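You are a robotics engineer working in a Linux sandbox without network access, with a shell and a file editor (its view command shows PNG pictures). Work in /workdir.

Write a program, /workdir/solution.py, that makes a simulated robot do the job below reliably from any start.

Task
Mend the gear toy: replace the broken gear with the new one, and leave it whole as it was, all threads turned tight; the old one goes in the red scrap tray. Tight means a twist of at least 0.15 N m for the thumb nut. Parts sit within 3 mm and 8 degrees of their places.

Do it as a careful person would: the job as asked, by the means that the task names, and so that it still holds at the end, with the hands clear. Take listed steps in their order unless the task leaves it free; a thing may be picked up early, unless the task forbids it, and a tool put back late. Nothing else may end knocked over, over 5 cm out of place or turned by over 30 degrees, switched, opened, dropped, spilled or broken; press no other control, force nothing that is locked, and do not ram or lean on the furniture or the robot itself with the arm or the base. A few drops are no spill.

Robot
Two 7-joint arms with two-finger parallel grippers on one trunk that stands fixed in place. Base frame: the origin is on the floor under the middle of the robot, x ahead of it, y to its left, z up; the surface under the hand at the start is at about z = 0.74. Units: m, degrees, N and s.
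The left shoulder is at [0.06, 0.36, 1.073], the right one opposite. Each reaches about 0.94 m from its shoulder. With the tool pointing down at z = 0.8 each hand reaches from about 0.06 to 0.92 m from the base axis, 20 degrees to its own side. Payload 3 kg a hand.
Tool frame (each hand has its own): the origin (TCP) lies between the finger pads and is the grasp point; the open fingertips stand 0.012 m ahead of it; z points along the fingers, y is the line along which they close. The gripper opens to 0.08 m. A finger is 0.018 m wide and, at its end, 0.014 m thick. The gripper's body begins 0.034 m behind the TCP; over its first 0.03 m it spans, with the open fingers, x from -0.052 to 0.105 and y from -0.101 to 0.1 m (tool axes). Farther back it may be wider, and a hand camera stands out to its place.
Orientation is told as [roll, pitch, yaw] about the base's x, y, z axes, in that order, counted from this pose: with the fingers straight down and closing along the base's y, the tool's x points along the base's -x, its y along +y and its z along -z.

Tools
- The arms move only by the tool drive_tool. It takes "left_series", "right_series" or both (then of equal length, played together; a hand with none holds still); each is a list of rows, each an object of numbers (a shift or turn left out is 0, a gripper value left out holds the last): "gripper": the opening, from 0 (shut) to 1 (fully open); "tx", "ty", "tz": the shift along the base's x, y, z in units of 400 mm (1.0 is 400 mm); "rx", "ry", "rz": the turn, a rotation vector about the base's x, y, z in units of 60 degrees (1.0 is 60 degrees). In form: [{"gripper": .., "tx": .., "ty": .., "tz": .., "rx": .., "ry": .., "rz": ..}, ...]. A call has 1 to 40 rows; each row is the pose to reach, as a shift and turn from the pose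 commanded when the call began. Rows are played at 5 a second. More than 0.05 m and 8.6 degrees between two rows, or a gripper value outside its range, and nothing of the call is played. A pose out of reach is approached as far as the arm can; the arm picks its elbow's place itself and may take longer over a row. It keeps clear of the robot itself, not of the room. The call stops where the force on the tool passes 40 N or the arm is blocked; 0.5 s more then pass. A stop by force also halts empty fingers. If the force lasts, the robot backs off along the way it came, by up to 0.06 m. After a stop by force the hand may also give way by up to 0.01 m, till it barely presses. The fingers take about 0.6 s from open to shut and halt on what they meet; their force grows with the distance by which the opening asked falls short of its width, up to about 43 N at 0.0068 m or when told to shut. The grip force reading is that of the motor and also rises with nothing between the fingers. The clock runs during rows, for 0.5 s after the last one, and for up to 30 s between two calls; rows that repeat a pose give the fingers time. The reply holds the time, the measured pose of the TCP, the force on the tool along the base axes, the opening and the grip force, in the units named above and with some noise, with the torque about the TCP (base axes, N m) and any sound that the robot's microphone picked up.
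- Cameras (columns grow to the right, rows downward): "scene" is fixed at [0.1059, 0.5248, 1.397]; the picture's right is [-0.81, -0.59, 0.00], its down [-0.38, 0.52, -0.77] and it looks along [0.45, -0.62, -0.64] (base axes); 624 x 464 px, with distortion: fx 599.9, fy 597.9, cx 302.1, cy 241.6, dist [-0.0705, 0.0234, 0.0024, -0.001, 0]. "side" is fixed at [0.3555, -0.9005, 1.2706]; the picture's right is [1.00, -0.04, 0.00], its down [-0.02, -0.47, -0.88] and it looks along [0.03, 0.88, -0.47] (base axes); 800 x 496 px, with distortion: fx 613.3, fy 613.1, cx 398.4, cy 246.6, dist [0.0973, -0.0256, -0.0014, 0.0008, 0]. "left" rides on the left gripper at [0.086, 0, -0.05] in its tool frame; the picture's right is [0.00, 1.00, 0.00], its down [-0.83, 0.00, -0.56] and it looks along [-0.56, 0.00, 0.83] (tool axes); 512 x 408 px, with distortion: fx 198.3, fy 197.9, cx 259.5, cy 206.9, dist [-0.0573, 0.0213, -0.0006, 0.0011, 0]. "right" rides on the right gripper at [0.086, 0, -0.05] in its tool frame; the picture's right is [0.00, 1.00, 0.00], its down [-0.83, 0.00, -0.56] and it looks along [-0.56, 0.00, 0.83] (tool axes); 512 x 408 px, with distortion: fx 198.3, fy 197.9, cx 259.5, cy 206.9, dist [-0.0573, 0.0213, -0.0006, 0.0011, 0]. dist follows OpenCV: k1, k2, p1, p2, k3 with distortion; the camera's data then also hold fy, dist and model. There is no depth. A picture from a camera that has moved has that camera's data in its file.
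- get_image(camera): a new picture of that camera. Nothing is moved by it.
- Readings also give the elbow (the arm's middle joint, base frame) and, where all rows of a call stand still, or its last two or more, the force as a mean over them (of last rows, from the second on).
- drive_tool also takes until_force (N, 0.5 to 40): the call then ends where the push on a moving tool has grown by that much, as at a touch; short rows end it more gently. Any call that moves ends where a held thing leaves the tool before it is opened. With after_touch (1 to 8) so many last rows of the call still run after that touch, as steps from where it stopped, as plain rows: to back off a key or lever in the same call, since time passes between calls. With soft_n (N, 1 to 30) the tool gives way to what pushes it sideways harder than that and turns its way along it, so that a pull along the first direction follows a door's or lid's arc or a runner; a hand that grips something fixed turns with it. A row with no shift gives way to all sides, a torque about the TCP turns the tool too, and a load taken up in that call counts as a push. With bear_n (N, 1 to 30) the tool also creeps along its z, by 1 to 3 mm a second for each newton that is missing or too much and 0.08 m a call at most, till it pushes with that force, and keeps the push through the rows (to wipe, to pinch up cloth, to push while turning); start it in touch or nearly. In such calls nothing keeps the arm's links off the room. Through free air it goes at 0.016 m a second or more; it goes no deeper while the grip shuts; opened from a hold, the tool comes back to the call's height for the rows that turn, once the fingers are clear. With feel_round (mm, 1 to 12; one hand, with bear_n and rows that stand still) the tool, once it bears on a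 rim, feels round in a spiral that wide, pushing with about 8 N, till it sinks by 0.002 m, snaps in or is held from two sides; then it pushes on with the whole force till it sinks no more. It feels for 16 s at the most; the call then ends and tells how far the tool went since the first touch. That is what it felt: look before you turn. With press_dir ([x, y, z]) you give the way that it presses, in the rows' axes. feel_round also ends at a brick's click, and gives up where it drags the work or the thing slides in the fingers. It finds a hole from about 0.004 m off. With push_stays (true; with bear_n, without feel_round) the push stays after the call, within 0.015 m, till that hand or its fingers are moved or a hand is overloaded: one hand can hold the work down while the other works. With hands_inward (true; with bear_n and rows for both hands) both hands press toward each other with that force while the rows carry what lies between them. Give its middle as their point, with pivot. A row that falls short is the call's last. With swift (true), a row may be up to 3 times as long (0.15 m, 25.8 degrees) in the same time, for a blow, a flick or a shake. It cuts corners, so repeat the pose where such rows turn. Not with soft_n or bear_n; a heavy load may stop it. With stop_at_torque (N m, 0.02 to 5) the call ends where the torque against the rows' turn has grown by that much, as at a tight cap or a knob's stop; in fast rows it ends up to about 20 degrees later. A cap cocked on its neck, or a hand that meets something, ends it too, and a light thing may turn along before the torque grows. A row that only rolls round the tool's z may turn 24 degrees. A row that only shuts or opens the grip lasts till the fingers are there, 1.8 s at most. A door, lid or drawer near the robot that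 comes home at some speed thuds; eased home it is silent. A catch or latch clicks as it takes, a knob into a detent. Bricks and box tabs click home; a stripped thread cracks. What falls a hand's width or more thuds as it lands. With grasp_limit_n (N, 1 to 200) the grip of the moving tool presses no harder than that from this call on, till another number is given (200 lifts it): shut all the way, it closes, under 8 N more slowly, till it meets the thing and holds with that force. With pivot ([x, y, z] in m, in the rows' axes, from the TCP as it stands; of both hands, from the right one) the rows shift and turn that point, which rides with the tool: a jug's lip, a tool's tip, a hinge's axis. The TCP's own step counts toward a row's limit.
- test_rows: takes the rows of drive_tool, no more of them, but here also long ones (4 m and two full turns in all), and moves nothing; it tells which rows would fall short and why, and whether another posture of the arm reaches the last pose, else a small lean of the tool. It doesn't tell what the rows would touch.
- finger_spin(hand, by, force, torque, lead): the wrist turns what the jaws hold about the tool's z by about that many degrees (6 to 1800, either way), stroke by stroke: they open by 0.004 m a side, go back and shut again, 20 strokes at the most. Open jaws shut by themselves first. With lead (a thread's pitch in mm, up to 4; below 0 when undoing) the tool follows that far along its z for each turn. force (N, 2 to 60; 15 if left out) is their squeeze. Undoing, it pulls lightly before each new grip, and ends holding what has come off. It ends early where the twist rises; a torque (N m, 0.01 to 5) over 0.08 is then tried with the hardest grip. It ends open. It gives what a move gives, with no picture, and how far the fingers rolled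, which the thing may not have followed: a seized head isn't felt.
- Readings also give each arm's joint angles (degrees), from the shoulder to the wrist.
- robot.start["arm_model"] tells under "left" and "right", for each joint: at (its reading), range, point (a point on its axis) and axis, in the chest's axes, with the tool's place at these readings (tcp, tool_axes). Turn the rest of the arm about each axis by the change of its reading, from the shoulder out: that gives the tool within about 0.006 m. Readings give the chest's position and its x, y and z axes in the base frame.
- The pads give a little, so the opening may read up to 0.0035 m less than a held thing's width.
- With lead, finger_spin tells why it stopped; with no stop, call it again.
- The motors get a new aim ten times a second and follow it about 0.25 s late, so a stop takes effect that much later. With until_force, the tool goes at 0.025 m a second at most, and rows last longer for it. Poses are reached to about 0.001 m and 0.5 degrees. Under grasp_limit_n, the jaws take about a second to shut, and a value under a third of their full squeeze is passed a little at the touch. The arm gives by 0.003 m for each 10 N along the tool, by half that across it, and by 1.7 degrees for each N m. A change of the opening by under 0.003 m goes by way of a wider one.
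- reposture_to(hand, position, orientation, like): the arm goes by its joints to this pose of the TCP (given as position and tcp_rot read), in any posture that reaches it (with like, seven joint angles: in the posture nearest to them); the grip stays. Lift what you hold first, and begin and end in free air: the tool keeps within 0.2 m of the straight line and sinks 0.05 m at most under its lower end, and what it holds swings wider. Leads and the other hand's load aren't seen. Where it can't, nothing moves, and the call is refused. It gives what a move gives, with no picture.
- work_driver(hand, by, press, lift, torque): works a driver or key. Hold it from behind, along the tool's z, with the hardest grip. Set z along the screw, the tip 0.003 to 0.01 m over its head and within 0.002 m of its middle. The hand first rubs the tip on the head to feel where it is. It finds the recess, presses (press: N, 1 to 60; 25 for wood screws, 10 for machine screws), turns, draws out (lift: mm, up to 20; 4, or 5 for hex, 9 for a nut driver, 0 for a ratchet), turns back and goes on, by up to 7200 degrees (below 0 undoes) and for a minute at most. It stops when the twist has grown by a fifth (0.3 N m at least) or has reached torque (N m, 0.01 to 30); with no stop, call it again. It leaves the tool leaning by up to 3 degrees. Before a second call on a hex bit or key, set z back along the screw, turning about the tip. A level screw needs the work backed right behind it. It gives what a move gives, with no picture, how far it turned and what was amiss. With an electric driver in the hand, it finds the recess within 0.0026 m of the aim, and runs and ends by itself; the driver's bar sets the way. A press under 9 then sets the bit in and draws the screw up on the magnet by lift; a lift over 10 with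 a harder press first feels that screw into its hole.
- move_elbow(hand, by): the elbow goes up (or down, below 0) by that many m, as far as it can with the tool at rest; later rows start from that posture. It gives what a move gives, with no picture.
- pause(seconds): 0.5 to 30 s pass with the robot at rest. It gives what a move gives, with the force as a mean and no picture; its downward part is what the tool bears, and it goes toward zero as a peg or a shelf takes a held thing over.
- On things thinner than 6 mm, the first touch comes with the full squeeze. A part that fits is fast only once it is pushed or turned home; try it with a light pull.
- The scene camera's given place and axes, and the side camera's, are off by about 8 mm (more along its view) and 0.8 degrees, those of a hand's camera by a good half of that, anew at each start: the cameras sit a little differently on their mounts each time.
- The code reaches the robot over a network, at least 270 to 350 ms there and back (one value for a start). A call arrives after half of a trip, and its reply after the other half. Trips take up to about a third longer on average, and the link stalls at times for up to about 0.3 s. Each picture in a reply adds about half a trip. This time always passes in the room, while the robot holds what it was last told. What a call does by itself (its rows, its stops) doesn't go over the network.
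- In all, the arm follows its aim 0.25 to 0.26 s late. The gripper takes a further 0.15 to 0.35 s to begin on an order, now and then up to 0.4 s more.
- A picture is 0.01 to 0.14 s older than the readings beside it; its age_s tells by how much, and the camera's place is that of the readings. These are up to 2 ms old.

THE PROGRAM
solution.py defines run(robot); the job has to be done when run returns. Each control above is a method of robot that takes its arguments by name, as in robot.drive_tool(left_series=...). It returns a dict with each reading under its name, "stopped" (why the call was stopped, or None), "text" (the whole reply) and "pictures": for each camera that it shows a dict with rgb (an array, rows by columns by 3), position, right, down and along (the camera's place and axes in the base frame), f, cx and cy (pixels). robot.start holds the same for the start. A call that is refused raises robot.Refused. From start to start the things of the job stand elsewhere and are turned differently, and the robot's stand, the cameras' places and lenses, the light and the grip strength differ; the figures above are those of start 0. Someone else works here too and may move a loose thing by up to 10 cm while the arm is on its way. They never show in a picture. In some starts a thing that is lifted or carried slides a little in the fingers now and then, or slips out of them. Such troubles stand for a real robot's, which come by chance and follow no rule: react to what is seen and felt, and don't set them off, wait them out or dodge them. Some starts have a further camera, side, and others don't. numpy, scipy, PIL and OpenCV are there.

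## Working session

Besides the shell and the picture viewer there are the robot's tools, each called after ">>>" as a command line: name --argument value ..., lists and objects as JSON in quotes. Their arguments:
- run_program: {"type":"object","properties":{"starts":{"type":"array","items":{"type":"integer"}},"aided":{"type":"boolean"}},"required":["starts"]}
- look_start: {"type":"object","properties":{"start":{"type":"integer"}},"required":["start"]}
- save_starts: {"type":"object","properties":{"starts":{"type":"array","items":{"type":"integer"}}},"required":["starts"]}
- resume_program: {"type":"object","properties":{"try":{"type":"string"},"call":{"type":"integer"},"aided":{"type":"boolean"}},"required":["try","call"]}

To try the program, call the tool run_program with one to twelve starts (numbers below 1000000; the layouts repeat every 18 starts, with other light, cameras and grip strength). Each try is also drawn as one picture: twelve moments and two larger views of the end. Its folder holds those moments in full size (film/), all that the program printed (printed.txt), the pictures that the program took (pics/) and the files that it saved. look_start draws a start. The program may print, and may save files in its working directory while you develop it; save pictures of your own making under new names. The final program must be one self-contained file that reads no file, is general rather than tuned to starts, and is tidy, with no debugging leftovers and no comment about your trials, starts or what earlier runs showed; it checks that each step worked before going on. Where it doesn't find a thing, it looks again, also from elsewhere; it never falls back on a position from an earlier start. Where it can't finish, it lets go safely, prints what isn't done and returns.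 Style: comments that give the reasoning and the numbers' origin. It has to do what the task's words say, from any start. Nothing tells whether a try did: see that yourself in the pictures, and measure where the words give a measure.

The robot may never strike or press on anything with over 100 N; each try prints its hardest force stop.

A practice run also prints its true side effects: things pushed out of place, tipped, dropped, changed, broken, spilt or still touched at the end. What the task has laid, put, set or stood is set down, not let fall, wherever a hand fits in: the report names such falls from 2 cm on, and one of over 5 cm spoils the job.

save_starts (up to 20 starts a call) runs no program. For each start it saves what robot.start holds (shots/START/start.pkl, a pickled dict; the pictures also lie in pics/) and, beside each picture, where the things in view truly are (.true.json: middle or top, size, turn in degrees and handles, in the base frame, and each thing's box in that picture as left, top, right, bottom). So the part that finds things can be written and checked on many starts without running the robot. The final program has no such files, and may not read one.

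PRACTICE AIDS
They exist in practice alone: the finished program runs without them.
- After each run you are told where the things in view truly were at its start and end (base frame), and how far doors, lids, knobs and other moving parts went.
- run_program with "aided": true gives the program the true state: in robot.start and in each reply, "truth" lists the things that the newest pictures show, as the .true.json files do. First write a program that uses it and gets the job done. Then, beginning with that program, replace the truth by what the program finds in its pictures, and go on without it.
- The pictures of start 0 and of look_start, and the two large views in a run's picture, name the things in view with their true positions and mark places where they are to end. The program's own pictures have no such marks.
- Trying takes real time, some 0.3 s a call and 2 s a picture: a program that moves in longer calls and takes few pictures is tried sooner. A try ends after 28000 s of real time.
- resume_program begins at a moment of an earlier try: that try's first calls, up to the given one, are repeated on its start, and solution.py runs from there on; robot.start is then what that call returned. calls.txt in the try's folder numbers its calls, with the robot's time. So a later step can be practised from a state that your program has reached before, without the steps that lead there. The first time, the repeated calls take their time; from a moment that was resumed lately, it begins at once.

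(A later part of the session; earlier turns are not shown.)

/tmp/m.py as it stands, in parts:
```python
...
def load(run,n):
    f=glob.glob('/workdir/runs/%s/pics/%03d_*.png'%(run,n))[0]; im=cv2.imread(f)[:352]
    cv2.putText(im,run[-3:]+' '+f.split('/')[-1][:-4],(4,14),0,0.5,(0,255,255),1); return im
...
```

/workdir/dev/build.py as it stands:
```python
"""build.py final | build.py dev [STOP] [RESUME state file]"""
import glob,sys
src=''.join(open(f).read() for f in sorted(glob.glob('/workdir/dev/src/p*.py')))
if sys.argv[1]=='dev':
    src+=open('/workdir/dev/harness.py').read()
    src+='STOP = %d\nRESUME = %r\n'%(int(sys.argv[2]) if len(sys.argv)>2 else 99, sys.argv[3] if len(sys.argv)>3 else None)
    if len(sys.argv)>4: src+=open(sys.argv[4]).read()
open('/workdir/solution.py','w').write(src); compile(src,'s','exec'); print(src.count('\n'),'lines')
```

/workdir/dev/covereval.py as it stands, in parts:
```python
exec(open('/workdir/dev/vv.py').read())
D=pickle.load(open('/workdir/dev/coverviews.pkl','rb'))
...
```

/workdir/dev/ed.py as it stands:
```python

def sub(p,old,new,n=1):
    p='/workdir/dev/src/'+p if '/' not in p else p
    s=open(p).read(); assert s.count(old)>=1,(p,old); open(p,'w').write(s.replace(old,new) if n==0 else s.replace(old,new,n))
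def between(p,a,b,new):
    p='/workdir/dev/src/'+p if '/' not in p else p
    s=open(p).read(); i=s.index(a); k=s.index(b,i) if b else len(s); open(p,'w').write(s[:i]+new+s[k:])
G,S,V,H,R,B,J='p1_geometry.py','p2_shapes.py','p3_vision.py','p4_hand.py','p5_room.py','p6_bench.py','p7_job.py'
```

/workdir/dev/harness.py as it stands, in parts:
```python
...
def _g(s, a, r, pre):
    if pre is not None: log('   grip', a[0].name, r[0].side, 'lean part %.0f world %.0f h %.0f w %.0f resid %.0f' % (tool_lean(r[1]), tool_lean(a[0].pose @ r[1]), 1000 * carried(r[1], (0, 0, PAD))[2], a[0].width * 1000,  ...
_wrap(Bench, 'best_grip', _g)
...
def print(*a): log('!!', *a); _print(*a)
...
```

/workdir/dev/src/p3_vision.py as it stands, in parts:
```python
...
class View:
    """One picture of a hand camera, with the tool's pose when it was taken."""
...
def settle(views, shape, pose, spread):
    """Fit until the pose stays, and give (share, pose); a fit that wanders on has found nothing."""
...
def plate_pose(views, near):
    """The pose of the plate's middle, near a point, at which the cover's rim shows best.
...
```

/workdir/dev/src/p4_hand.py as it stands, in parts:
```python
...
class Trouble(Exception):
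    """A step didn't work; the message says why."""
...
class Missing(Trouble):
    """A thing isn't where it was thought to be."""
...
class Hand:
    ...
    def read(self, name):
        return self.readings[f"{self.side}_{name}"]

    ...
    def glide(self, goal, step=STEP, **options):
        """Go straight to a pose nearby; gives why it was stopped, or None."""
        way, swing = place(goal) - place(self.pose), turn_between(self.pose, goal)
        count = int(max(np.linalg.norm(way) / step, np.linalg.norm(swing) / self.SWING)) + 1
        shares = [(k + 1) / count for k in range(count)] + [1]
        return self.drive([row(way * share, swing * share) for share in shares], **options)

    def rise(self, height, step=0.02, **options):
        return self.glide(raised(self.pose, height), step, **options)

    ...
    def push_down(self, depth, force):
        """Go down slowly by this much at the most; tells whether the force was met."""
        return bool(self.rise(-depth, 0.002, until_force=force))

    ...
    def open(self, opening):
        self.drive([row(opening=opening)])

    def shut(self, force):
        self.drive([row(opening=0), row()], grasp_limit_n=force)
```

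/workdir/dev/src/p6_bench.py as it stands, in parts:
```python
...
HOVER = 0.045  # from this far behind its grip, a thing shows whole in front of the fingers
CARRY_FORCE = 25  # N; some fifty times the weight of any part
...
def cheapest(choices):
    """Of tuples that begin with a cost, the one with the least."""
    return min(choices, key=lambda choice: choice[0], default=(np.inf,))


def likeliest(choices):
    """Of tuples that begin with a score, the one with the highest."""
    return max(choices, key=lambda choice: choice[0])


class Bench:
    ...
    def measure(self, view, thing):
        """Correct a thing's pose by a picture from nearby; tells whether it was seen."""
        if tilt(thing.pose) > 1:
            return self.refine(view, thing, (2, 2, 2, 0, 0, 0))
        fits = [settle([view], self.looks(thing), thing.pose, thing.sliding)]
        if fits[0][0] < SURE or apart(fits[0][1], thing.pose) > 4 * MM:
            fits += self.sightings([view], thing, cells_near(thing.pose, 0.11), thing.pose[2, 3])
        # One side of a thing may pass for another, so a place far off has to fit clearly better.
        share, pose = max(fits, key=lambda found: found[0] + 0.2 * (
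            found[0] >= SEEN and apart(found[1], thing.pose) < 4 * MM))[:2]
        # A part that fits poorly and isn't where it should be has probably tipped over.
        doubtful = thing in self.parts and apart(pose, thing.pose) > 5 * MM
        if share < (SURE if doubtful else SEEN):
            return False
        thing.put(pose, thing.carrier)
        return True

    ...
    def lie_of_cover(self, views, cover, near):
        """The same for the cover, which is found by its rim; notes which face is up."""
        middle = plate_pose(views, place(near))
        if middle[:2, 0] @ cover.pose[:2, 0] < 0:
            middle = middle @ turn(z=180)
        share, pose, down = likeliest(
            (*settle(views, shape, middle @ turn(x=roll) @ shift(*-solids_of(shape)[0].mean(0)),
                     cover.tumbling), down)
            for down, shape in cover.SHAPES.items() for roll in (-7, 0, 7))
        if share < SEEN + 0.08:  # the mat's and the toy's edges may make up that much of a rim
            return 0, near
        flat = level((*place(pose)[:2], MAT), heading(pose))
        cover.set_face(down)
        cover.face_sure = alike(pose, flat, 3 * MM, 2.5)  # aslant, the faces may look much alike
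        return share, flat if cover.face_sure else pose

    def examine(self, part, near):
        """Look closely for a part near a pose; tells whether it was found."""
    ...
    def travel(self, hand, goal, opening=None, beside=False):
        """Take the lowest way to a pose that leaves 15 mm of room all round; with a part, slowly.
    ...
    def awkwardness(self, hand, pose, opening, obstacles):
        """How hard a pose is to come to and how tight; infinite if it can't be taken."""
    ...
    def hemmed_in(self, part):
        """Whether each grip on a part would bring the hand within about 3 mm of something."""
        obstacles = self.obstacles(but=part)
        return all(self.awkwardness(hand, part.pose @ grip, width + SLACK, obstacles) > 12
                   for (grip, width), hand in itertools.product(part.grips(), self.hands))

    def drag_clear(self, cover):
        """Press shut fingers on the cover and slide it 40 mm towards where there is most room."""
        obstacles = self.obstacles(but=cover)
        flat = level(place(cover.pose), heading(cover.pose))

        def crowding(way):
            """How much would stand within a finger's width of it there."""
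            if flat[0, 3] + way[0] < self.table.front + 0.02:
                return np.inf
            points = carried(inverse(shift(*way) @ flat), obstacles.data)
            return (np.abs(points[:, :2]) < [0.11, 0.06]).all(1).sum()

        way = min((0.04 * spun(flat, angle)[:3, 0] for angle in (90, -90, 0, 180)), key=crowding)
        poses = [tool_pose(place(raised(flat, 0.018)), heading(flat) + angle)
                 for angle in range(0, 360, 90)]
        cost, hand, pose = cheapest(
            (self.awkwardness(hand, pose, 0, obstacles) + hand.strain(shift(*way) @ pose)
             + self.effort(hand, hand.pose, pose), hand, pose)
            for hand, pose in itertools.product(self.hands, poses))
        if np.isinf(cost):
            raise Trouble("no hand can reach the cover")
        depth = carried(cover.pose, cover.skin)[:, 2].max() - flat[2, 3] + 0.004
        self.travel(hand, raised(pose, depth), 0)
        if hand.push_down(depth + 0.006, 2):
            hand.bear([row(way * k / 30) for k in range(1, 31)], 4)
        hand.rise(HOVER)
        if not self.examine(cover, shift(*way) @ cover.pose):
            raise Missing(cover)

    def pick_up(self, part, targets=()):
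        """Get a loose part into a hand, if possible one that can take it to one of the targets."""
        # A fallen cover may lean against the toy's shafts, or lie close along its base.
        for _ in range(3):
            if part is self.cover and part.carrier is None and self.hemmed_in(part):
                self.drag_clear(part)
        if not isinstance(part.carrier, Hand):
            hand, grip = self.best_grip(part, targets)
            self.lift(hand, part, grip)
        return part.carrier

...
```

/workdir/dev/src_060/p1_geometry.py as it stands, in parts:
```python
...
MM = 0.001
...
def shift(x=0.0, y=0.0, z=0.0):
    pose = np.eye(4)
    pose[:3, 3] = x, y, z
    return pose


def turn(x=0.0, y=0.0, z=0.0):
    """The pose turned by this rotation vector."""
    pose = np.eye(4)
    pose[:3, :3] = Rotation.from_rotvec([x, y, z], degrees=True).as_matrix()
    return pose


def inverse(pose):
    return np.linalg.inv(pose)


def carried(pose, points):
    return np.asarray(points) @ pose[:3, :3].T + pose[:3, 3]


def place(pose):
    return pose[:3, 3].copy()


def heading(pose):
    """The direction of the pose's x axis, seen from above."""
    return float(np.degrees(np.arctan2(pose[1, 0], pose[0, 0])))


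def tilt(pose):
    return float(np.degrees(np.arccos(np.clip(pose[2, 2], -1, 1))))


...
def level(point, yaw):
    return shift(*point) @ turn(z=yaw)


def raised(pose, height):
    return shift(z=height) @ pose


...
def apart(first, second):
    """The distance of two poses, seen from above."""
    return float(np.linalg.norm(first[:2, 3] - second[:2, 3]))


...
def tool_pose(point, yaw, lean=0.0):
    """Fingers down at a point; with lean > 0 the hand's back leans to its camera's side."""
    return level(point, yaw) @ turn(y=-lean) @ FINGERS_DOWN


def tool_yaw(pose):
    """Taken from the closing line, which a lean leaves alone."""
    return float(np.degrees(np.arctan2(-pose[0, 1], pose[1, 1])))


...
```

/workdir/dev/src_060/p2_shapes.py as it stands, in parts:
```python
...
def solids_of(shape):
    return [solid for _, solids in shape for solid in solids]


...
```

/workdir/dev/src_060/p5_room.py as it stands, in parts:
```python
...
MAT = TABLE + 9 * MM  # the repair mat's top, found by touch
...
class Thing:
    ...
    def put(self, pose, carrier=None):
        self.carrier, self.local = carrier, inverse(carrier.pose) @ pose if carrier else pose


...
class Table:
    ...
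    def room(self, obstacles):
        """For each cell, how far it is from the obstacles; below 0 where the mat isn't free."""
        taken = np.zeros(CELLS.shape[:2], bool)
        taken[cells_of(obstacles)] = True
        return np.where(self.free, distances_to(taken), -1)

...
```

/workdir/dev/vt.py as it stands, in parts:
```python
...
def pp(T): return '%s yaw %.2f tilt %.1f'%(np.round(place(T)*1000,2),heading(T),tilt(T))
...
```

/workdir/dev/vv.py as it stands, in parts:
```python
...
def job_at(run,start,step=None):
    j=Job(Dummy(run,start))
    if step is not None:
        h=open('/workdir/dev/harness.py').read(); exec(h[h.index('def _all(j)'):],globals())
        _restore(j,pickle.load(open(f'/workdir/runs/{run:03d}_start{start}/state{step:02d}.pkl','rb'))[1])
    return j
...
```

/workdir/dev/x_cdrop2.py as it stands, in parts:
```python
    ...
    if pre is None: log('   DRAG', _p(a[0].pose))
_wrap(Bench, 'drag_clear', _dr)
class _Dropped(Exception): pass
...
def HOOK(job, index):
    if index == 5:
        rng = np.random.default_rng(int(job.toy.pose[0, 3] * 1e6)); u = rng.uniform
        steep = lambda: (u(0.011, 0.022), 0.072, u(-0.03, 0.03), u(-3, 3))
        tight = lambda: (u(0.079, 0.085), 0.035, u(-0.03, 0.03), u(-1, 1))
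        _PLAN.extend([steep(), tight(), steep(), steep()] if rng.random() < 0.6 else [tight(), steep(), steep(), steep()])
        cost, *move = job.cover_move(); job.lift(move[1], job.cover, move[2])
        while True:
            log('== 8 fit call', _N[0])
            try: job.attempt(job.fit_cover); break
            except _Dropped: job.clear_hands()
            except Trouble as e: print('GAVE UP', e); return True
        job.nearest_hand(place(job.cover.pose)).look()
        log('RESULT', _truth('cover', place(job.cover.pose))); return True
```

```bash
cd /workdir; cp -r dev/src dev/src_061; cat > /tmp/e.py <<'EOF'
exec(open('/workdir/dev/ed.py').read())
between(B,'''    def drag_clear(self, cover):''','''    def pick_up(self, part, targets=()):''','''    def shove(self, cover):
        """Move the fallen cover sideways with shut fingers, to the side that has more room.

        If it leans steeply they topple it from behind; else they draw it by a rib or by friction.
        """
        obstacles = self.obstacles(but=cover)
        flat = level(place(cover.pose), heading(cover.pose))

        def crowding(side):
            there = flat @ shift(y=0.04 * side)
            near = np.abs(carried(inverse(there), obstacles.data)[:, :2]) < [0.11, 0.06]
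            return near.all(1).sum() if there[0, 3] > self.table.front + 0.02 else np.inf

        side = min((-1, 1), key=crowding)
        start, way = raised(flat, 0.012), 0.05 * side * cover.pose[:3, 1]
        if tilt(cover.pose) > 40:
            # Its upper edge is up to 20 mm behind its middle; the fingertips reach 14 mm below it.
            height = carried(cover.pose, cover.skin)[:, 2].max() - flat[2, 3] - 0.002
            start, way = flat @ shift(0, -0.034 * side, height), 0.07 * side * flat[:3, 1]
        poses = [start @ tool_pose((x, 0, 0), yaw)
                 for x in (0, -0.02, 0.02, -0.04, 0.04) for yaw in (-90, 90)]
        cost, hand, pose = cheapest(
            (sum(self.awkwardness(hand, shift(*way * share) @ pose, 0, obstacles)
                 for share in (0, 0.3)) + 50 * apart(pose, start), hand, pose)
            for hand, pose in itertools.product(self.hands, poses))
        if np.isinf(cost):
            raise Trouble("no hand can reach the cover")
        hand.shut(CARRY_FORCE)
        self.travel(hand, raised(pose, 0.025))
        hand.push_down(0.025, 2)
        hand.rise(-MM if cover.face_down else 2 * MM)
        hand.glide(shift(*way) @ hand.pose, 0.004, until_force=5)
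        hand.rise(HOVER)
        if not self.examine(cover, shift(*0.7 * way) @ cover.pose):
            raise Missing(cover)

''')
sub(B,"self.drag_clear(part)","self.shove(part)")
between(B,'''        middle = plate_pose(views, place(near))''','''        flat = level((*place(pose)[:2], MAT)''','''        middle = plate_pose(views, place(near))
        middles = [middle @ turn(x=roll) for roll in (-7, 0, 7)]
        if apart(near, self.toy.pose) < 0.1:
            # Where it leans on the toy's shafts, the gears show through and confuse that search.
            middles += [self.toy.pose @ shift(x, 0.016 * side, 0.041) @ turn(x=-53 * side)
                        for x in np.linspace(-0.05, 0.05, 5) for side in (-1, 1)]
        middles = [middle @ turn(z=180 * (middle[:2, 0] @ cover.pose[:2, 0] < 0))
                   for middle in middles]
        share, pose, down = likeliest(
            (*settle(views, shape, middle @ shift(*-solids_of(shape)[0].mean(0)), cover.tumbling),
             down) for down, shape in cover.SHAPES.items() for middle in middles)
        if share < 0.47:  # the edges of the mat and the table may make up nearly that much of a rim
            return 0, near
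''')
EOF
python3 /tmp/e.py
cat > /tmp/ev4.py <<'EOF'
import sys
exec(open('/workdir/dev/vv.py').read())
run=int(sys.argv[1]); cases=pickle.load(open(f'dev/cases0{run}.pkl','rb')); bad=[]; face=[]; t0=time.time()
if run==60: cases=[c for c in cases if c[2][8]>0][::2]
for s,vs,g in cases:
    j=job_at(run,s,5); v=[]
    for x in vs: y=View.__new__(View); vars(y).update(x); v.append(y)
    near=level(np.array(g[1:4])/1e3,g[4]); j.cover.put(near)
    share,pose=j.lie_of_cover(v,j.cover,near)
    mid=carried(pose,(0,0,0.0055)); err=np.hypot(mid[0]-g[5],mid[1]-g[6])
    if share==0 or err>0.006: bad.append((s,int(g[8]),round(np.hypot(g[1]-1e3*g[5],g[2]-1e3*g[6])),round(share,2),round(err*1e3)))
    elif j.cover.face_down!=(g[8]>90): face.append((s,int(g[8])))
print(run,len(bad),'of',len(cases),bad,'face',face,'%.1fs'%((time.time()-t0)/len(cases)))
EOF
(timeout 280 python3 /tmp/ev4.py 60 & timeout 280 python3 /tmp/ev4.py 61; wait)
```

```text
60 0 of 16 [] face [] 5.5s
Traceback (most recent call last):
  File "/tmp/ev4.py", line 6, in <module>
    j=job_at(run,s,5); v=[]
  File "<string>", line 36, in job_at
FileNotFoundError: [Errno 2] No such file or directory: '/workdir/runs/061_start19/state05.pkl'
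```

```bash
cd /workdir; sed -i 's/job_at(run,s,5)/job_at(run,s,4)/' /tmp/ev4.py; cat > /tmp/sh.py <<'EOF'
exec(open('/workdir/dev/vv.py').read())
# dry run of the shove's choice of poses
for s,mid,yaw,t in ((19,(.5712,-.1056,.788),-123.2,53),(24,(.3947,.014,.7889),-83.6,54),(33,(.4642,-.091,.749),-87.2,0),(27,(.4625,-.2235,.790),-70,59)):
    j=job_at(61,s,4)
    for n in j.nuts: n.put(level((0.3,0.5,MAT),0))
    side=np.sign((inverse(j.toy.pose)@np.r_[mid,1])[1]); j.cover.put(level(mid,yaw)@turn(x=-side*t))
    class Stop(Exception): pass
    def travel(self,hand,goal,*a):
        p=raised(goal,-0.025); print(s,hand.side,'in toy',np.round(place(inverse(j.toy.pose)@p)*1000),'cover',np.round(place(inverse(j.toy.pose)@j.cover.pose)*1000),'yaw',round(tool_yaw(p)),'awk %.1f'%j.awkwardness(hand,p,0,j.obstacles(but=j.cover)),'with cover %.1f'%j.awkwardness(hand,p,0,j.obstacles()),j.hemmed_in(j.cover)); raise Stop
    Bench.travel=travel; Hand.shut=lambda *a:None
    try: j.shove(j.cover)
    except Stop: pass
EOF
(timeout 280 python3 /tmp/sh.py & timeout 280 python3 /tmp/ev4.py 61; wait)
```

```text
19 right in toy [-10.  19.  65.] cover [-10. -15.  39.] yaw 147 awk 1.6 with cover 3.9 True
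24 left in toy [  6. -19.  66.] cover [-14.  15.  40.] yaw -174 awk 1.2 with cover 3.7 True
33 left in toy [-19.  14.  12.] cover [ 1. 15.  0.] yaw -177 awk 22.2 with cover 22.2 True
27 right in toy [-8. 22. 68.] cover [ -7. -12.  41.] yaw 20 awk 0.6 with cover 2.6 True
61 9 of 28 [(24, 54, 36, 0, 36), (29, 54, 35, 0, 35), (29, 54, 35, 0, 35), (32, 51, 36, 0, 36), (32, 53, 37, 0, 37), (32, 53, 35, 0, 35), (32, 53, 35, 0, 35), (33, 48, 5, 0, 5), (33, 48, 24, 0, 24)] face [] 4.7s
```

```bash
cd /workdir; grep "measure toy\|mount\|^==\|DROP" runs/061_start33/log.txt | cut -c1-150 | head -24; python3 - <<'EOF'
exec(open('/workdir/dev/vv.py').read())
j=job_at(61,33,4); print(pp(j.toy.pose))
EOF
```

```text
== 0 find the things call 0 real 0 cpu 1
   mount [-2.65  3.7   4.23  0.08 -0.56 -0.15] (380.3 -89.4 749.0 y-89.8 t0.0) TRUE [0.38, -0.089] y-90.0 t0 z[0.749, 0.805]
   mount [-0.56  0.04  6.83  0.45  0.63 -0.35] (380.0 -89.8 749.0 y-89.5 t0.0) TRUE [0.38, -0.089] y-90.0 t0 z[0.749, 0.805]
== 1 pull off the flower wheel call 27 real 87 cpu 14
   measure toy True 0.63 (380.1 -89.8 749.0 y-89.5 t0.0) change (0.0 0.1 0.0 y-0.0 t0.0) TRUE [0.38, -0.089] y-90.0 t0 z[0.749, 0.805]
   measure toy True 0.83 (380.8 -89.5 749.0 y-89.9 t0.0) change (-0.2 0.7 0.0 y-0.4 t0.0) TRUE [0.38, -0.09] y-90.0 t0 z[0.749, 0.805]
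== 2 pull off the crank call 55 real 172 cpu 16
   measure toy True 0.86 (380.7 -89.4 749.0 y-89.9 t0.0) change (-0.1 -0.1 0.0 y0.0 t0.0) TRUE [0.381, -0.09] y-90.0 t0 z[0.749, 0.805]
   measure toy True 0.70 (380.8 -90.1 749.0 y-89.5 t0.0) change (0.7 0.1 0.0 y0.4 t0.0) TRUE [0.381, -0.09] y-90.0 t0 z[0.749, 0.805]
== 3 unscrew a thumb nut call 82 real 304 cpu 25
   measure toy True 0.78 (381.9 -89.9 749.0 y-90.1 t0.0) change (-0.3 1.1 0.0 y-0.6 t0.0) TRUE [0.381, -0.09] y-90.0 t0 z[0.749, 0.805]
   measure toy True 0.21 0.38 0.00 0.00 (449.6 -90.4 749.0 y-89.6 t0.0) change (0.4 67.7 0.0 y0.5 t0.0) TRUE [0.38, -0.091] y-89.0 t0 z[0.749, 0.805]
== 4 unscrew a thumb nut call 137 real 551 cpu 33
   measure toy True 0.04 0.91 0.91 0.01 (380.5 -90.4 749.0 y-89.2 t0.0) change (-0.5 -69.0 0.0 y0.4 t0.0) TRUE [0.38, -0.091] y-89.0 t0 z[0.749, 0.805
   measure toy True 0.85 (379.6 -91.3 749.0 y-89.4 t0.0) change (0.8 -1.0 0.0 y-0.2 t0.0) TRUE [0.38, -0.091] y-89.0 t0 z[0.749, 0.805]
   measure toy True 0.57 (380.9 -90.6 749.0 y-87.8 t0.0) change (-0.7 1.3 0.0 y1.6 t0.0) TRUE [0.381, -0.091] y-88.0 t0 z[0.749, 0.805]
   measure toy True 0.91 (380.2 -90.6 749.0 y-88.0 t0.0) change (-0.0 -0.6 0.0 y-0.3 t0.0) TRUE [0.381, -0.091] y-88.0 t0 z[0.749, 0.805]
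== 8 fit call 207
   measure toy True 0.68 (380.9 -90.3 749.0 y-88.1 t0.0) change (-0.2 0.7 0.0 y-0.1 t0.0) TRUE [0.381, -0.091] y-88.0 t0 z[0.749, 0.805]
DROP 0.08415091190452004 (464.8 -90.7 822.6 y-87.2 t0.2) toy (380.9 -90.3 749.0 y-88.1 t0.0)
== 8 fit call 219
   measure toy True 0.67 (380.6 -90.6 749.0 y-88.1 t0.0) change (0.2 -0.3 0.0 y-0.0 t0.0) TRUE [0.381, -0.091] y-88.0 t0 z[0.749, 0.805]
DROP 0.02031389789550738 (399.2 -84.2 862.0 y-87.0 t0.3) toy (380.6 -90.6 749.0 y-88.1 t0.0)
== 8 fit call 265
[449.56 -90.43 749.  ] yaw -89.59 tilt 0.0
```

```bash
cd /workdir; cat > /tmp/e.py <<'EOF'
exec(open('/workdir/dev/ed.py').read())
sub(B,'''        # A part that fits poorly and isn't where it should be has probably tipped over.
        doubtful = thing in self.parts and apart(pose, thing.pose) > 5 * MM
''','''        # A poor fit in another place is probably a wrong one, or that of a part that has tipped.
        doubtful = apart(pose, thing.pose) > (5 if thing in self.parts else 20) * MM
''')
s=open('/workdir/dev/x_cdrop2.py').read().replace("'drag_clear'","'shove'").replace("> 880","> 700").replace("rng.random() < 0.6","rng.random() < 0.7")+"TRIES = 4\n"
open('/workdir/dev/x_cdrop2.py','w').write(s)
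EOF
python3 /tmp/e.py; python3 dev/build.py dev 9 "" dev/x_cdrop2.py
```

```text
2334 lines
```

>>> run_program --starts '[19,21,24,27,29,30,32,33]' --aided true

```text
start 19: the program ran to its end; ended at 1012 s after 441 calls; force stops 1, the hardest at 40 N; side effects: none; picture: runs/062_start19/film.png
truly, at the start (base frame, m): gear toy base middle [0.578, -0.124, 0.777], turned -123.0 degrees; crank gear middle [0.601, -0.088, 0.788], turned -108.0 degrees; flower gear middle [0.556, -0.159, 0.788], turned -108.0 degrees; new gear middle [0.673, -0.373, 0.759], turned -139.0 degrees; gear cover middle [0.578, -0.124, 0.795], turned -123.0 degrees; thumb nut middle [0.624, -0.053, 0.801], turned -123.0 degrees; thumb nut middle [0.533, -0.194, 0.801], turned -123.0 degrees; crank middle [0.598, -0.099, 0.819], turned -108.0 degrees; flower wheel middle [0.555, -0.161, 0.816], turned -108.0 degrees; broken gear middle [0.581, -0.125, 0.778], turned -123.0 degrees; scrap top [0.695, 0.162, 0.753], turned -89.0 degrees; red scrap tray middle [0.695, 0.162, 0.761], turned -89.0 degrees; repair board middle [0.618, -0.109, 0.744], turned -89.0 degrees; tennis ball middle [0.676, 0.407, 0.777], turned 58.0 degrees; white odds dish middle [0.676, 0.407, 0.751], turned -121.0 degrees
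truly, at the end (base frame, m): gear toy base middle [0.581, -0.124, 0.777], turned -122.0 degrees; crank gear middle [0.603, -0.088, 0.788], turned -107.0 degrees; flower gear middle [0.559, -0.16, 0.788], turned -107.0 degrees; new gear middle [0.673, -0.373, 0.759], turned -139.0 degrees; gear cover middle [0.504, -0.102, 0.754], turned -122.0 degrees; thumb nut middle [0.602, 0.113, 0.756], turned -10.0 degrees; thumb nut middle [0.714, -0.299, 0.756], turned -12.0 degrees; crank middle [0.538, 0.049, 0.765], turned -68.0 degrees; flower wheel middle [0.55, -0.39, 0.768], turned -108.0 degrees; broken gear middle [0.584, -0.126, 0.778], turned -121.0 degrees; scrap top [0.696, 0.162, 0.753], turned -89.0 degrees; repair board middle [0.618, -0.109, 0.744], turned -89.0 degrees; red scrap tray middle [0.696, 0.162, 0.761], turned -89.0 degrees; gear toy leaflet middle [0.928, -0.127, 0.873], turned -86.0 degrees
Trying again: the right hand met something on its way down.
Trying again: the left hand met something on its way down.
Trying again: the right hand met something on its way down.
GAVE UP the left hand met something on its way down
DONE 1012.1 real 1143 cpu 106 mem 246

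start 21: the program ran to its end; ended at 781 s after 357 calls; force stops 0; side effects: none; picture: runs/062_start21/film.png
truly, at the start (base frame, m): gear toy base middle [0.437, -0.175, 0.777], turned -100.0 degrees; crank gear middle [0.445, -0.134, 0.788], turned -85.0 degrees; flower gear middle [0.43, -0.216, 0.788], turned -85.0 degrees; new gear middle [0.468, -0.34, 0.759], turned 55.0 degrees; gear cover middle [0.437, -0.175, 0.795], turned -100.0 degrees; thumb nut middle [0.452, -0.092, 0.801], turned -100.0 degrees; thumb nut middle [0.423, -0.258, 0.801], turned -100.0 degrees; crank middle [0.445, -0.144, 0.819], turned -85.0 degrees; flower wheel middle [0.43, -0.218, 0.816], turned -85.0 degrees; broken gear middle [0.44, -0.176, 0.778], turned -100.0 degrees; scrap top [0.531, 0.035, 0.753], turned 87.0 degrees; red scrap tray middle [0.531, 0.035, 0.761], turned 87.0 degrees; repair board middle [0.469, -0.129, 0.744], turned -89.0 degrees; gear toy leaflet middle [0.835, -0.005, 0.873], turned -79.0 degrees
truly, at the end (base frame, m): gear toy base middle [0.438, -0.176, 0.777], turned -99.0 degrees; crank gear middle [0.445, -0.134, 0.788], turned -85.0 degrees; flower gear middle [0.432, -0.217, 0.788], turned -85.0 degrees; new gear middle [0.468, -0.34, 0.759], turned 55.0 degrees; gear cover middle [0.439, -0.175, 0.795], turned -99.0 degrees; thumb nut middle [0.425, 0.139, 0.756], turned 36.0 degrees; thumb nut middle [0.55, -0.376, 0.756], turned 6.0 degrees; crank middle [0.375, 0.012, 0.771], turned -85.0 degrees; flower wheel middle [0.449, -0.439, 0.768], turned -86.0 degrees; broken gear middle [0.441, -0.176, 0.778], turned -99.0 degrees; scrap top [0.532, 0.034, 0.753], turned 87.0 degrees; repair board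 middle [0.469, -0.129, 0.744], turned -89.0 degrees; red scrap tray middle [0.532, 0.034, 0.761], turned 87.0 degrees; tennis ball middle [0.726, 0.383, 0.777], turned 90.0 degrees; white odds dish middle [0.726, 0.383, 0.751], turned -89.0 degrees; gear toy leaflet middle [0.835, -0.005, 0.873], turned -79.0 degrees
DONE 779.6 real 866 cpu 55 mem 246

start 24: the program ran to its end; ended at 840 s after 371 calls; force stops 0; side effects: none; picture: runs/062_start24/film.png
truly, at the start (base frame, m): gear toy base middle [0.38, -0.002, 0.777], turned -85.0 degrees; crank gear middle [0.376, 0.04, 0.788], turned -70.0 degrees; flower gear middle [0.384, -0.044, 0.788], turned -70.0 degrees; new gear middle [0.417, -0.183, 0.759], turned 124.0 degrees; gear cover middle [0.38, -0.002, 0.795], turned -85.0 degrees; thumb nut middle [0.372, 0.082, 0.801], turned -85.0 degrees; thumb nut middle [0.388, -0.085, 0.801], turned -85.0 degrees; crank middle [0.38, 0.03, 0.819], turned -70.0 degrees; flower wheel middle [0.385, -0.045, 0.816], turned -70.0 degrees; broken gear middle [0.383, -0.001, 0.778], turned -85.0 degrees; scrap top [0.533, 0.125, 0.753], turned 90.0 degrees; red scrap tray middle [0.533, 0.125, 0.761], turned 90.0 degrees; gear toy leaflet middle [0.747, 0.068, 0.873], turned -89.0 degrees; tennis ball middle [0.57, 0.516, 0.777], turned 104.0 degrees; repair board middle [0.41, 0.003, 0.744], turned -90.0 degrees; white odds dish middle [0.57, 0.516, 0.751], turned -75.0 degrees
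truly, at the end (base frame, m): gear toy base middle [0.382, -0.001, 0.777], turned -84.0 degrees; crank gear middle [0.377, 0.041, 0.788], turned -69.0 degrees; flower gear middle [0.386, -0.043, 0.788], turned -70.0 degrees; new gear middle [0.417, -0.183, 0.759], turned 124.0 degrees; gear cover middle [0.381, -0.002, 0.795], turned -84.0 degrees; thumb nut middle [0.413, 0.224, 0.756], turned -5.0 degrees; thumb nut middle [0.511, -0.3, 0.756], turned 8.0 degrees; crank middle [0.504, 0.289, 0.771], turned -68.0 degrees; flower wheel middle [0.426, -0.277, 0.768], turned -69.0 degrees; broken gear middle [0.384, -0.001, 0.778], turned -84.0 degrees; scrap top [0.552, 0.129, 0.753], turned 103.0 degrees; repair board middle [0.411, 0.003, 0.744], turned -90.0 degrees; tennis ball middle [0.57, 0.516, 0.777], turned 104.0 degrees; white odds dish middle [0.57, 0.516, 0.751], turned -75.0 degrees; red scrap tray middle [0.552, 0.129, 0.761], turned 103.0 degrees; gear toy leaflet middle [0.747, 0.068, 0.873], turned -89.0 degrees
DONE 838.7 real 931 cpu 70 mem 246

start 27: the program ran to its end; ended at 739 s after 327 calls; force stops 0; side effects: none; picture: runs/062_start27/film.png
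truly, at the start (base frame, m): gear toy base middle [0.475, -0.226, 0.777], turned -71.0 degrees; crank gear middle [0.461, -0.187, 0.788], turned -56.0 degrees; flower gear middle [0.489, -0.266, 0.788], turned -56.0 degrees; new gear middle [0.615, -0.181, 0.759], turned 60.0 degrees; gear cover middle [0.475, -0.226, 0.795], turned -71.0 degrees; thumb nut middle [0.447, -0.147, 0.801], turned -71.0 degrees; thumb nut middle [0.502, -0.306, 0.801], turned -71.0 degrees; crank middle [0.467, -0.196, 0.819], turned -56.0 degrees; flower wheel middle [0.49, -0.268, 0.816], turned -56.0 degrees; broken gear middle [0.478, -0.225, 0.778], turned -71.0 degrees; scrap top [0.581, 0.022, 0.753], turned -88.0 degrees; red scrap tray middle [0.581, 0.022, 0.761], turned -88.0 degrees; repair board middle [0.508, -0.25, 0.744], turned -88.0 degrees; gear toy leaflet middle [0.854, -0.104, 0.873], turned -74.0 degrees
truly, at the end (base frame, m): gear toy base middle [0.475, -0.227, 0.777], turned -70.0 degrees; crank gear middle [0.461, -0.188, 0.788], turned -55.0 degrees; flower gear middle [0.49, -0.266, 0.788], turned -54.0 degrees; new gear middle [0.615, -0.181, 0.759], turned 60.0 degrees; gear cover middle [0.476, -0.227, 0.795], turned -70.0 degrees; thumb nut middle [0.55, -0.124, 0.756], turned 53.0 degrees; thumb nut middle [0.613, -0.313, 0.756], turned 56.0 degrees; crank middle [0.43, -0.034, 0.771], turned -70.0 degrees; flower wheel middle [0.577, -0.477, 0.768], turned -57.0 degrees; broken gear middle [0.479, -0.226, 0.778], turned -69.0 degrees; scrap top [0.581, 0.021, 0.753], turned -88.0 degrees; repair board middle [0.508, -0.251, 0.744], turned -88.0 degrees; red scrap tray middle [0.581, 0.021, 0.761], turned -88.0 degrees; folded red t-shirt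 middle [0.678, 0.594, 0.77], turned -89.0 degrees; folded red t-shirt middle [0.681, 0.598, 0.75], turned -91.0 degrees; gear toy leaflet middle [0.854, -0.104, 0.873], turned -74.0 degrees
DONE 738.0 real 827 cpu 51 mem 244

start 29: the program ran to its end; ended at 901 s after 420 calls; force stops 0; side effects: none; picture: runs/062_start29/film.png
truly, at the start (base frame, m): gear toy base middle [0.369, -0.26, 0.777], turned -83.0 degrees; crank gear middle [0.364, -0.218, 0.788], turned -68.0 degrees; flower gear middle [0.374, -0.302, 0.788], turned -68.0 degrees; new gear middle [0.409, -0.061, 0.759], turned 70.0 degrees; gear cover middle [0.369, -0.26, 0.795], turned -83.0 degrees; thumb nut middle [0.359, -0.177, 0.801], turned -83.0 degrees; thumb nut middle [0.379, -0.343, 0.801], turned -83.0 degrees; crank middle [0.368, -0.228, 0.819], turned -68.0 degrees; flower wheel middle [0.375, -0.303, 0.816], turned -68.0 degrees; broken gear middle [0.372, -0.26, 0.778], turned -83.0 degrees; scrap top [0.523, -0.075, 0.753], turned -113.0 degrees; red scrap tray middle [0.523, -0.075, 0.761], turned -113.0 degrees; repair board middle [0.415, -0.135, 0.744], turned -92.0 degrees; gear toy leaflet middle [0.749, -0.126, 0.873], turned -90.0 degrees
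truly, at the end (base frame, m): gear toy base middle [0.369, -0.261, 0.777], turned -82.0 degrees; crank gear middle [0.364, -0.22, 0.788], turned -68.0 degrees; flower gear middle [0.375, -0.303, 0.788], turned -70.0 degrees; new gear middle [0.409, -0.061, 0.759], turned 70.0 degrees; gear cover middle [0.369, -0.261, 0.795], turned -82.0 degrees; thumb nut middle [0.363, 0.013, 0.756], turned 52.0 degrees; thumb nut middle [0.401, -0.525, 0.756], turned -108.0 degrees; crank middle [0.33, -0.059, 0.771], turned -67.0 degrees; flower wheel middle [0.49, -0.488, 0.768], turned -69.0 degrees; broken gear middle [0.372, -0.261, 0.778], turned -82.0 degrees; scrap top [0.523, -0.075, 0.753], turned -113.0 degrees; repair board middle [0.415, -0.135, 0.744], turned -92.0 degrees; tennis ball middle [0.462, 0.369, 0.777], turned 94.0 degrees; folded red t-shirt middle [0.578, 0.694, 0.77], turned -89.0 degrees; red scrap tray middle [0.523, -0.075, 0.761], turned -113.0 degrees; folded red t-shirt middle [0.581, 0.698, 0.75], turned -91.0 degrees
DONE 900.3 real 1044 cpu 66 mem 244

start 30: the program ran to its end; ended at 824 s after 362 calls; force stops 0; side effects: none; picture: runs/062_start30/film.png
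truly, at the start (base frame, m): gear toy base middle [0.496, -0.085, 0.777], turned -102.0 degrees; crank gear middle [0.505, -0.044, 0.788], turned -87.0 degrees; flower gear middle [0.487, -0.126, 0.788], turned -87.0 degrees; new gear middle [0.468, -0.313, 0.759], turned -169.0 degrees; gear cover middle [0.496, -0.085, 0.795], turned -102.0 degrees; thumb nut middle [0.514, -0.003, 0.801], turned -102.0 degrees; thumb nut middle [0.478, -0.167, 0.801], turned -102.0 degrees; crank middle [0.506, -0.054, 0.819], turned -87.0 degrees; flower wheel middle [0.487, -0.128, 0.816], turned -87.0 degrees; broken gear middle [0.499, -0.085, 0.778], turned -102.0 degrees; scrap top [0.47, 0.127, 0.753], turned 178.0 degrees; red scrap tray middle [0.47, 0.127, 0.761], turned 178.0 degrees; repair board middle [0.459, -0.047, 0.744], turned -90.0 degrees; gear toy leaflet middle [0.808, 0.048, 0.873], turned -85.0 degrees
truly, at the end (base frame, m): gear toy base middle [0.497, -0.084, 0.777], turned -102.0 degrees; crank gear middle [0.505, -0.043, 0.788], turned -88.0 degrees; flower gear middle [0.488, -0.125, 0.788], turned -86.0 degrees; new gear middle [0.468, -0.313, 0.759], turned -169.0 degrees; gear cover middle [0.496, -0.084, 0.795], turned -102.0 degrees; thumb nut middle [0.362, 0.075, 0.756], turned 37.0 degrees; thumb nut middle [0.576, -0.2, 0.756], turned -7.0 degrees; crank middle [0.476, 0.278, 0.771], turned -88.0 degrees; flower wheel middle [0.563, -0.352, 0.768], turned -87.0 degrees; broken gear middle [0.499, -0.085, 0.778], turned -102.0 degrees; scrap top [0.47, 0.127, 0.753], turned 178.0 degrees; repair board middle [0.459, -0.047, 0.744], turned -90.0 degrees; red scrap tray middle [0.47, 0.127, 0.761], turned 178.0 degrees; gear toy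 leaflet middle [0.808, 0.048, 0.873], turned -85.0 degrees; tennis ball middle [0.769, 0.387, 0.777], turned 66.0 degrees; white odds dish middle [0.769, 0.387, 0.751], turned -113.0 degrees
DONE 823.0 real 963 cpu 62 mem 245

start 32: the program ran to its end; ended at 1105 s after 516 calls; force stops 1, the hardest at 40 N; side effects: none; picture: runs/062_start32/film.png
truly, at the start (base frame, m): gear toy base middle [0.387, -0.182, 0.777], turned -81.0 degrees; crank gear middle [0.381, -0.14, 0.788], turned -66.0 degrees; flower gear middle [0.394, -0.223, 0.788], turned -66.0 degrees; new gear middle [0.558, -0.459, 0.759], turned 11.0 degrees; gear cover middle [0.387, -0.182, 0.795], turned -81.0 degrees; thumb nut middle [0.374, -0.098, 0.801], turned -81.0 degrees; thumb nut middle [0.4, -0.265, 0.801], turned -81.0 degrees; crank middle [0.385, -0.15, 0.819], turned -66.0 degrees; flower wheel middle [0.394, -0.225, 0.816], turned -66.0 degrees; broken gear middle [0.39, -0.181, 0.778], turned -81.0 degrees; scrap top [0.507, 0.068, 0.753], turned -92.0 degrees; gear toy leaflet middle [0.778, -0.13, 0.873], turned -100.0 degrees; red scrap tray middle [0.507, 0.068, 0.761], turned -92.0 degrees; repair board middle [0.419, -0.2, 0.744], turned -92.0 degrees; tennis ball middle [0.552, 0.325, 0.777], turned 84.0 degrees; white odds dish middle [0.552, 0.325, 0.751], turned -95.0 degrees
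truly, at the end (base frame, m): gear toy base middle [0.387, -0.182, 0.777], turned -80.0 degrees; crank gear middle [0.38, -0.141, 0.788], turned -67.0 degrees; flower gear middle [0.394, -0.223, 0.788], turned -65.0 degrees; new gear middle [0.558, -0.459, 0.759], turned 11.0 degrees; gear cover middle [0.442, -0.157, 0.764], turned -79.0 degrees; thumb nut middle [0.388, 0.088, 0.756], turned 71.0 degrees; thumb nut middle [0.525, -0.311, 0.756], turned 33.0 degrees; crank middle [0.353, 0.016, 0.771], turned -80.0 degrees; flower wheel middle [0.461, -0.441, 0.768], turned -66.0 degrees; broken gear middle [0.39, -0.182, 0.778], turned -80.0 degrees; scrap top [0.507, 0.068, 0.753], turned -92.0 degrees; repair board middle [0.419, -0.2, 0.744], turned -92.0 degrees; tennis ball middle [0.552, 0.325, 0.777], turned 84.0 degrees; red scrap tray middle [0.507, 0.068, 0.761], turned -92.0 degrees; white odds dish middle [0.552, 0.325, 0.751], turned -95.0 degrees; gear toy leaflet middle [0.778, -0.13, 0.873], turned -100.0 degrees
Trying again: the cover isn't where it was.
Trying again: the cover isn't where it was.
Trying again: the cover isn't where it was.
The left arm stays as it is: it found no way there; nothing moved
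Trying again: the right hand met something on its way down.
Trying again: the left hand met something on its way down.
GAVE UP the right hand met something on its way down
DONE 1104.4 real 1223 cpu 115 mem 246

start 33: the program ran to its end; ended at 785 s after 337 calls; force stops 0; side effects: none; picture: runs/062_start33/film.png
truly, at the start (base frame, m): gear toy base middle [0.38, -0.089, 0.777], turned -90.0 degrees; crank gear middle [0.38, -0.047, 0.788], turned -75.0 degrees; flower gear middle [0.381, -0.131, 0.788], turned -75.0 degrees; new gear middle [0.494, -0.236, 0.759], turned 116.0 degrees; gear cover middle [0.38, -0.089, 0.795], turned -90.0 degrees; thumb nut middle [0.38, -0.005, 0.801], turned -90.0 degrees; thumb nut middle [0.381, -0.173, 0.801], turned -90.0 degrees; crank middle [0.383, -0.058, 0.819], turned -75.0 degrees; flower wheel middle [0.381, -0.133, 0.816], turned -75.0 degrees; broken gear middle [0.383, -0.089, 0.778], turned -90.0 degrees; scrap top [0.474, 0.161, 0.753], turned -90.0 degrees; red scrap tray middle [0.474, 0.161, 0.761], turned -90.0 degrees; gear toy leaflet middle [0.743, 0.01, 0.873], turned -87.0 degrees; repair board middle [0.396, -0.11, 0.744], turned -90.0 degrees; sample pot plant middle [0.874, -0.44, 0.851], turned -90.0 degrees
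truly, at the end (base frame, m): gear toy base middle [0.379, -0.09, 0.777], turned -90.0 degrees; crank gear middle [0.379, -0.048, 0.788], turned -76.0 degrees; flower gear middle [0.379, -0.132, 0.788], turned -74.0 degrees; new gear middle [0.494, -0.236, 0.759], turned 116.0 degrees; gear cover middle [0.379, -0.091, 0.795], turned -90.0 degrees; thumb nut middle [0.437, 0.275, 0.756], turned 74.0 degrees; thumb nut middle [0.525, -0.398, 0.756], turned -21.0 degrees; crank middle [0.327, 0.102, 0.771], turned -74.0 degrees; flower wheel middle [0.463, -0.338, 0.768], turned -75.0 degrees; broken gear middle [0.381, -0.09, 0.778], turned -90.0 degrees; scrap top [0.475, 0.161, 0.753], turned -90.0 degrees; repair board middle [0.396, -0.11, 0.744], turned -90.0 degrees; tennis ball middle [0.634, 0.42, 0.777], turned 101.0 degrees; white odds dish middle [0.634, 0.42, 0.751], turned -78.0 degrees; red scrap tray middle [0.475, 0.161, 0.761], turned -90.0 degrees; buggy kit board middle [0.544, -0.11, 0.553], turned -90.0 degrees
Trying again: the cover found no footing.
DONE 783.5 real 867 cpu 63 mem 244
```

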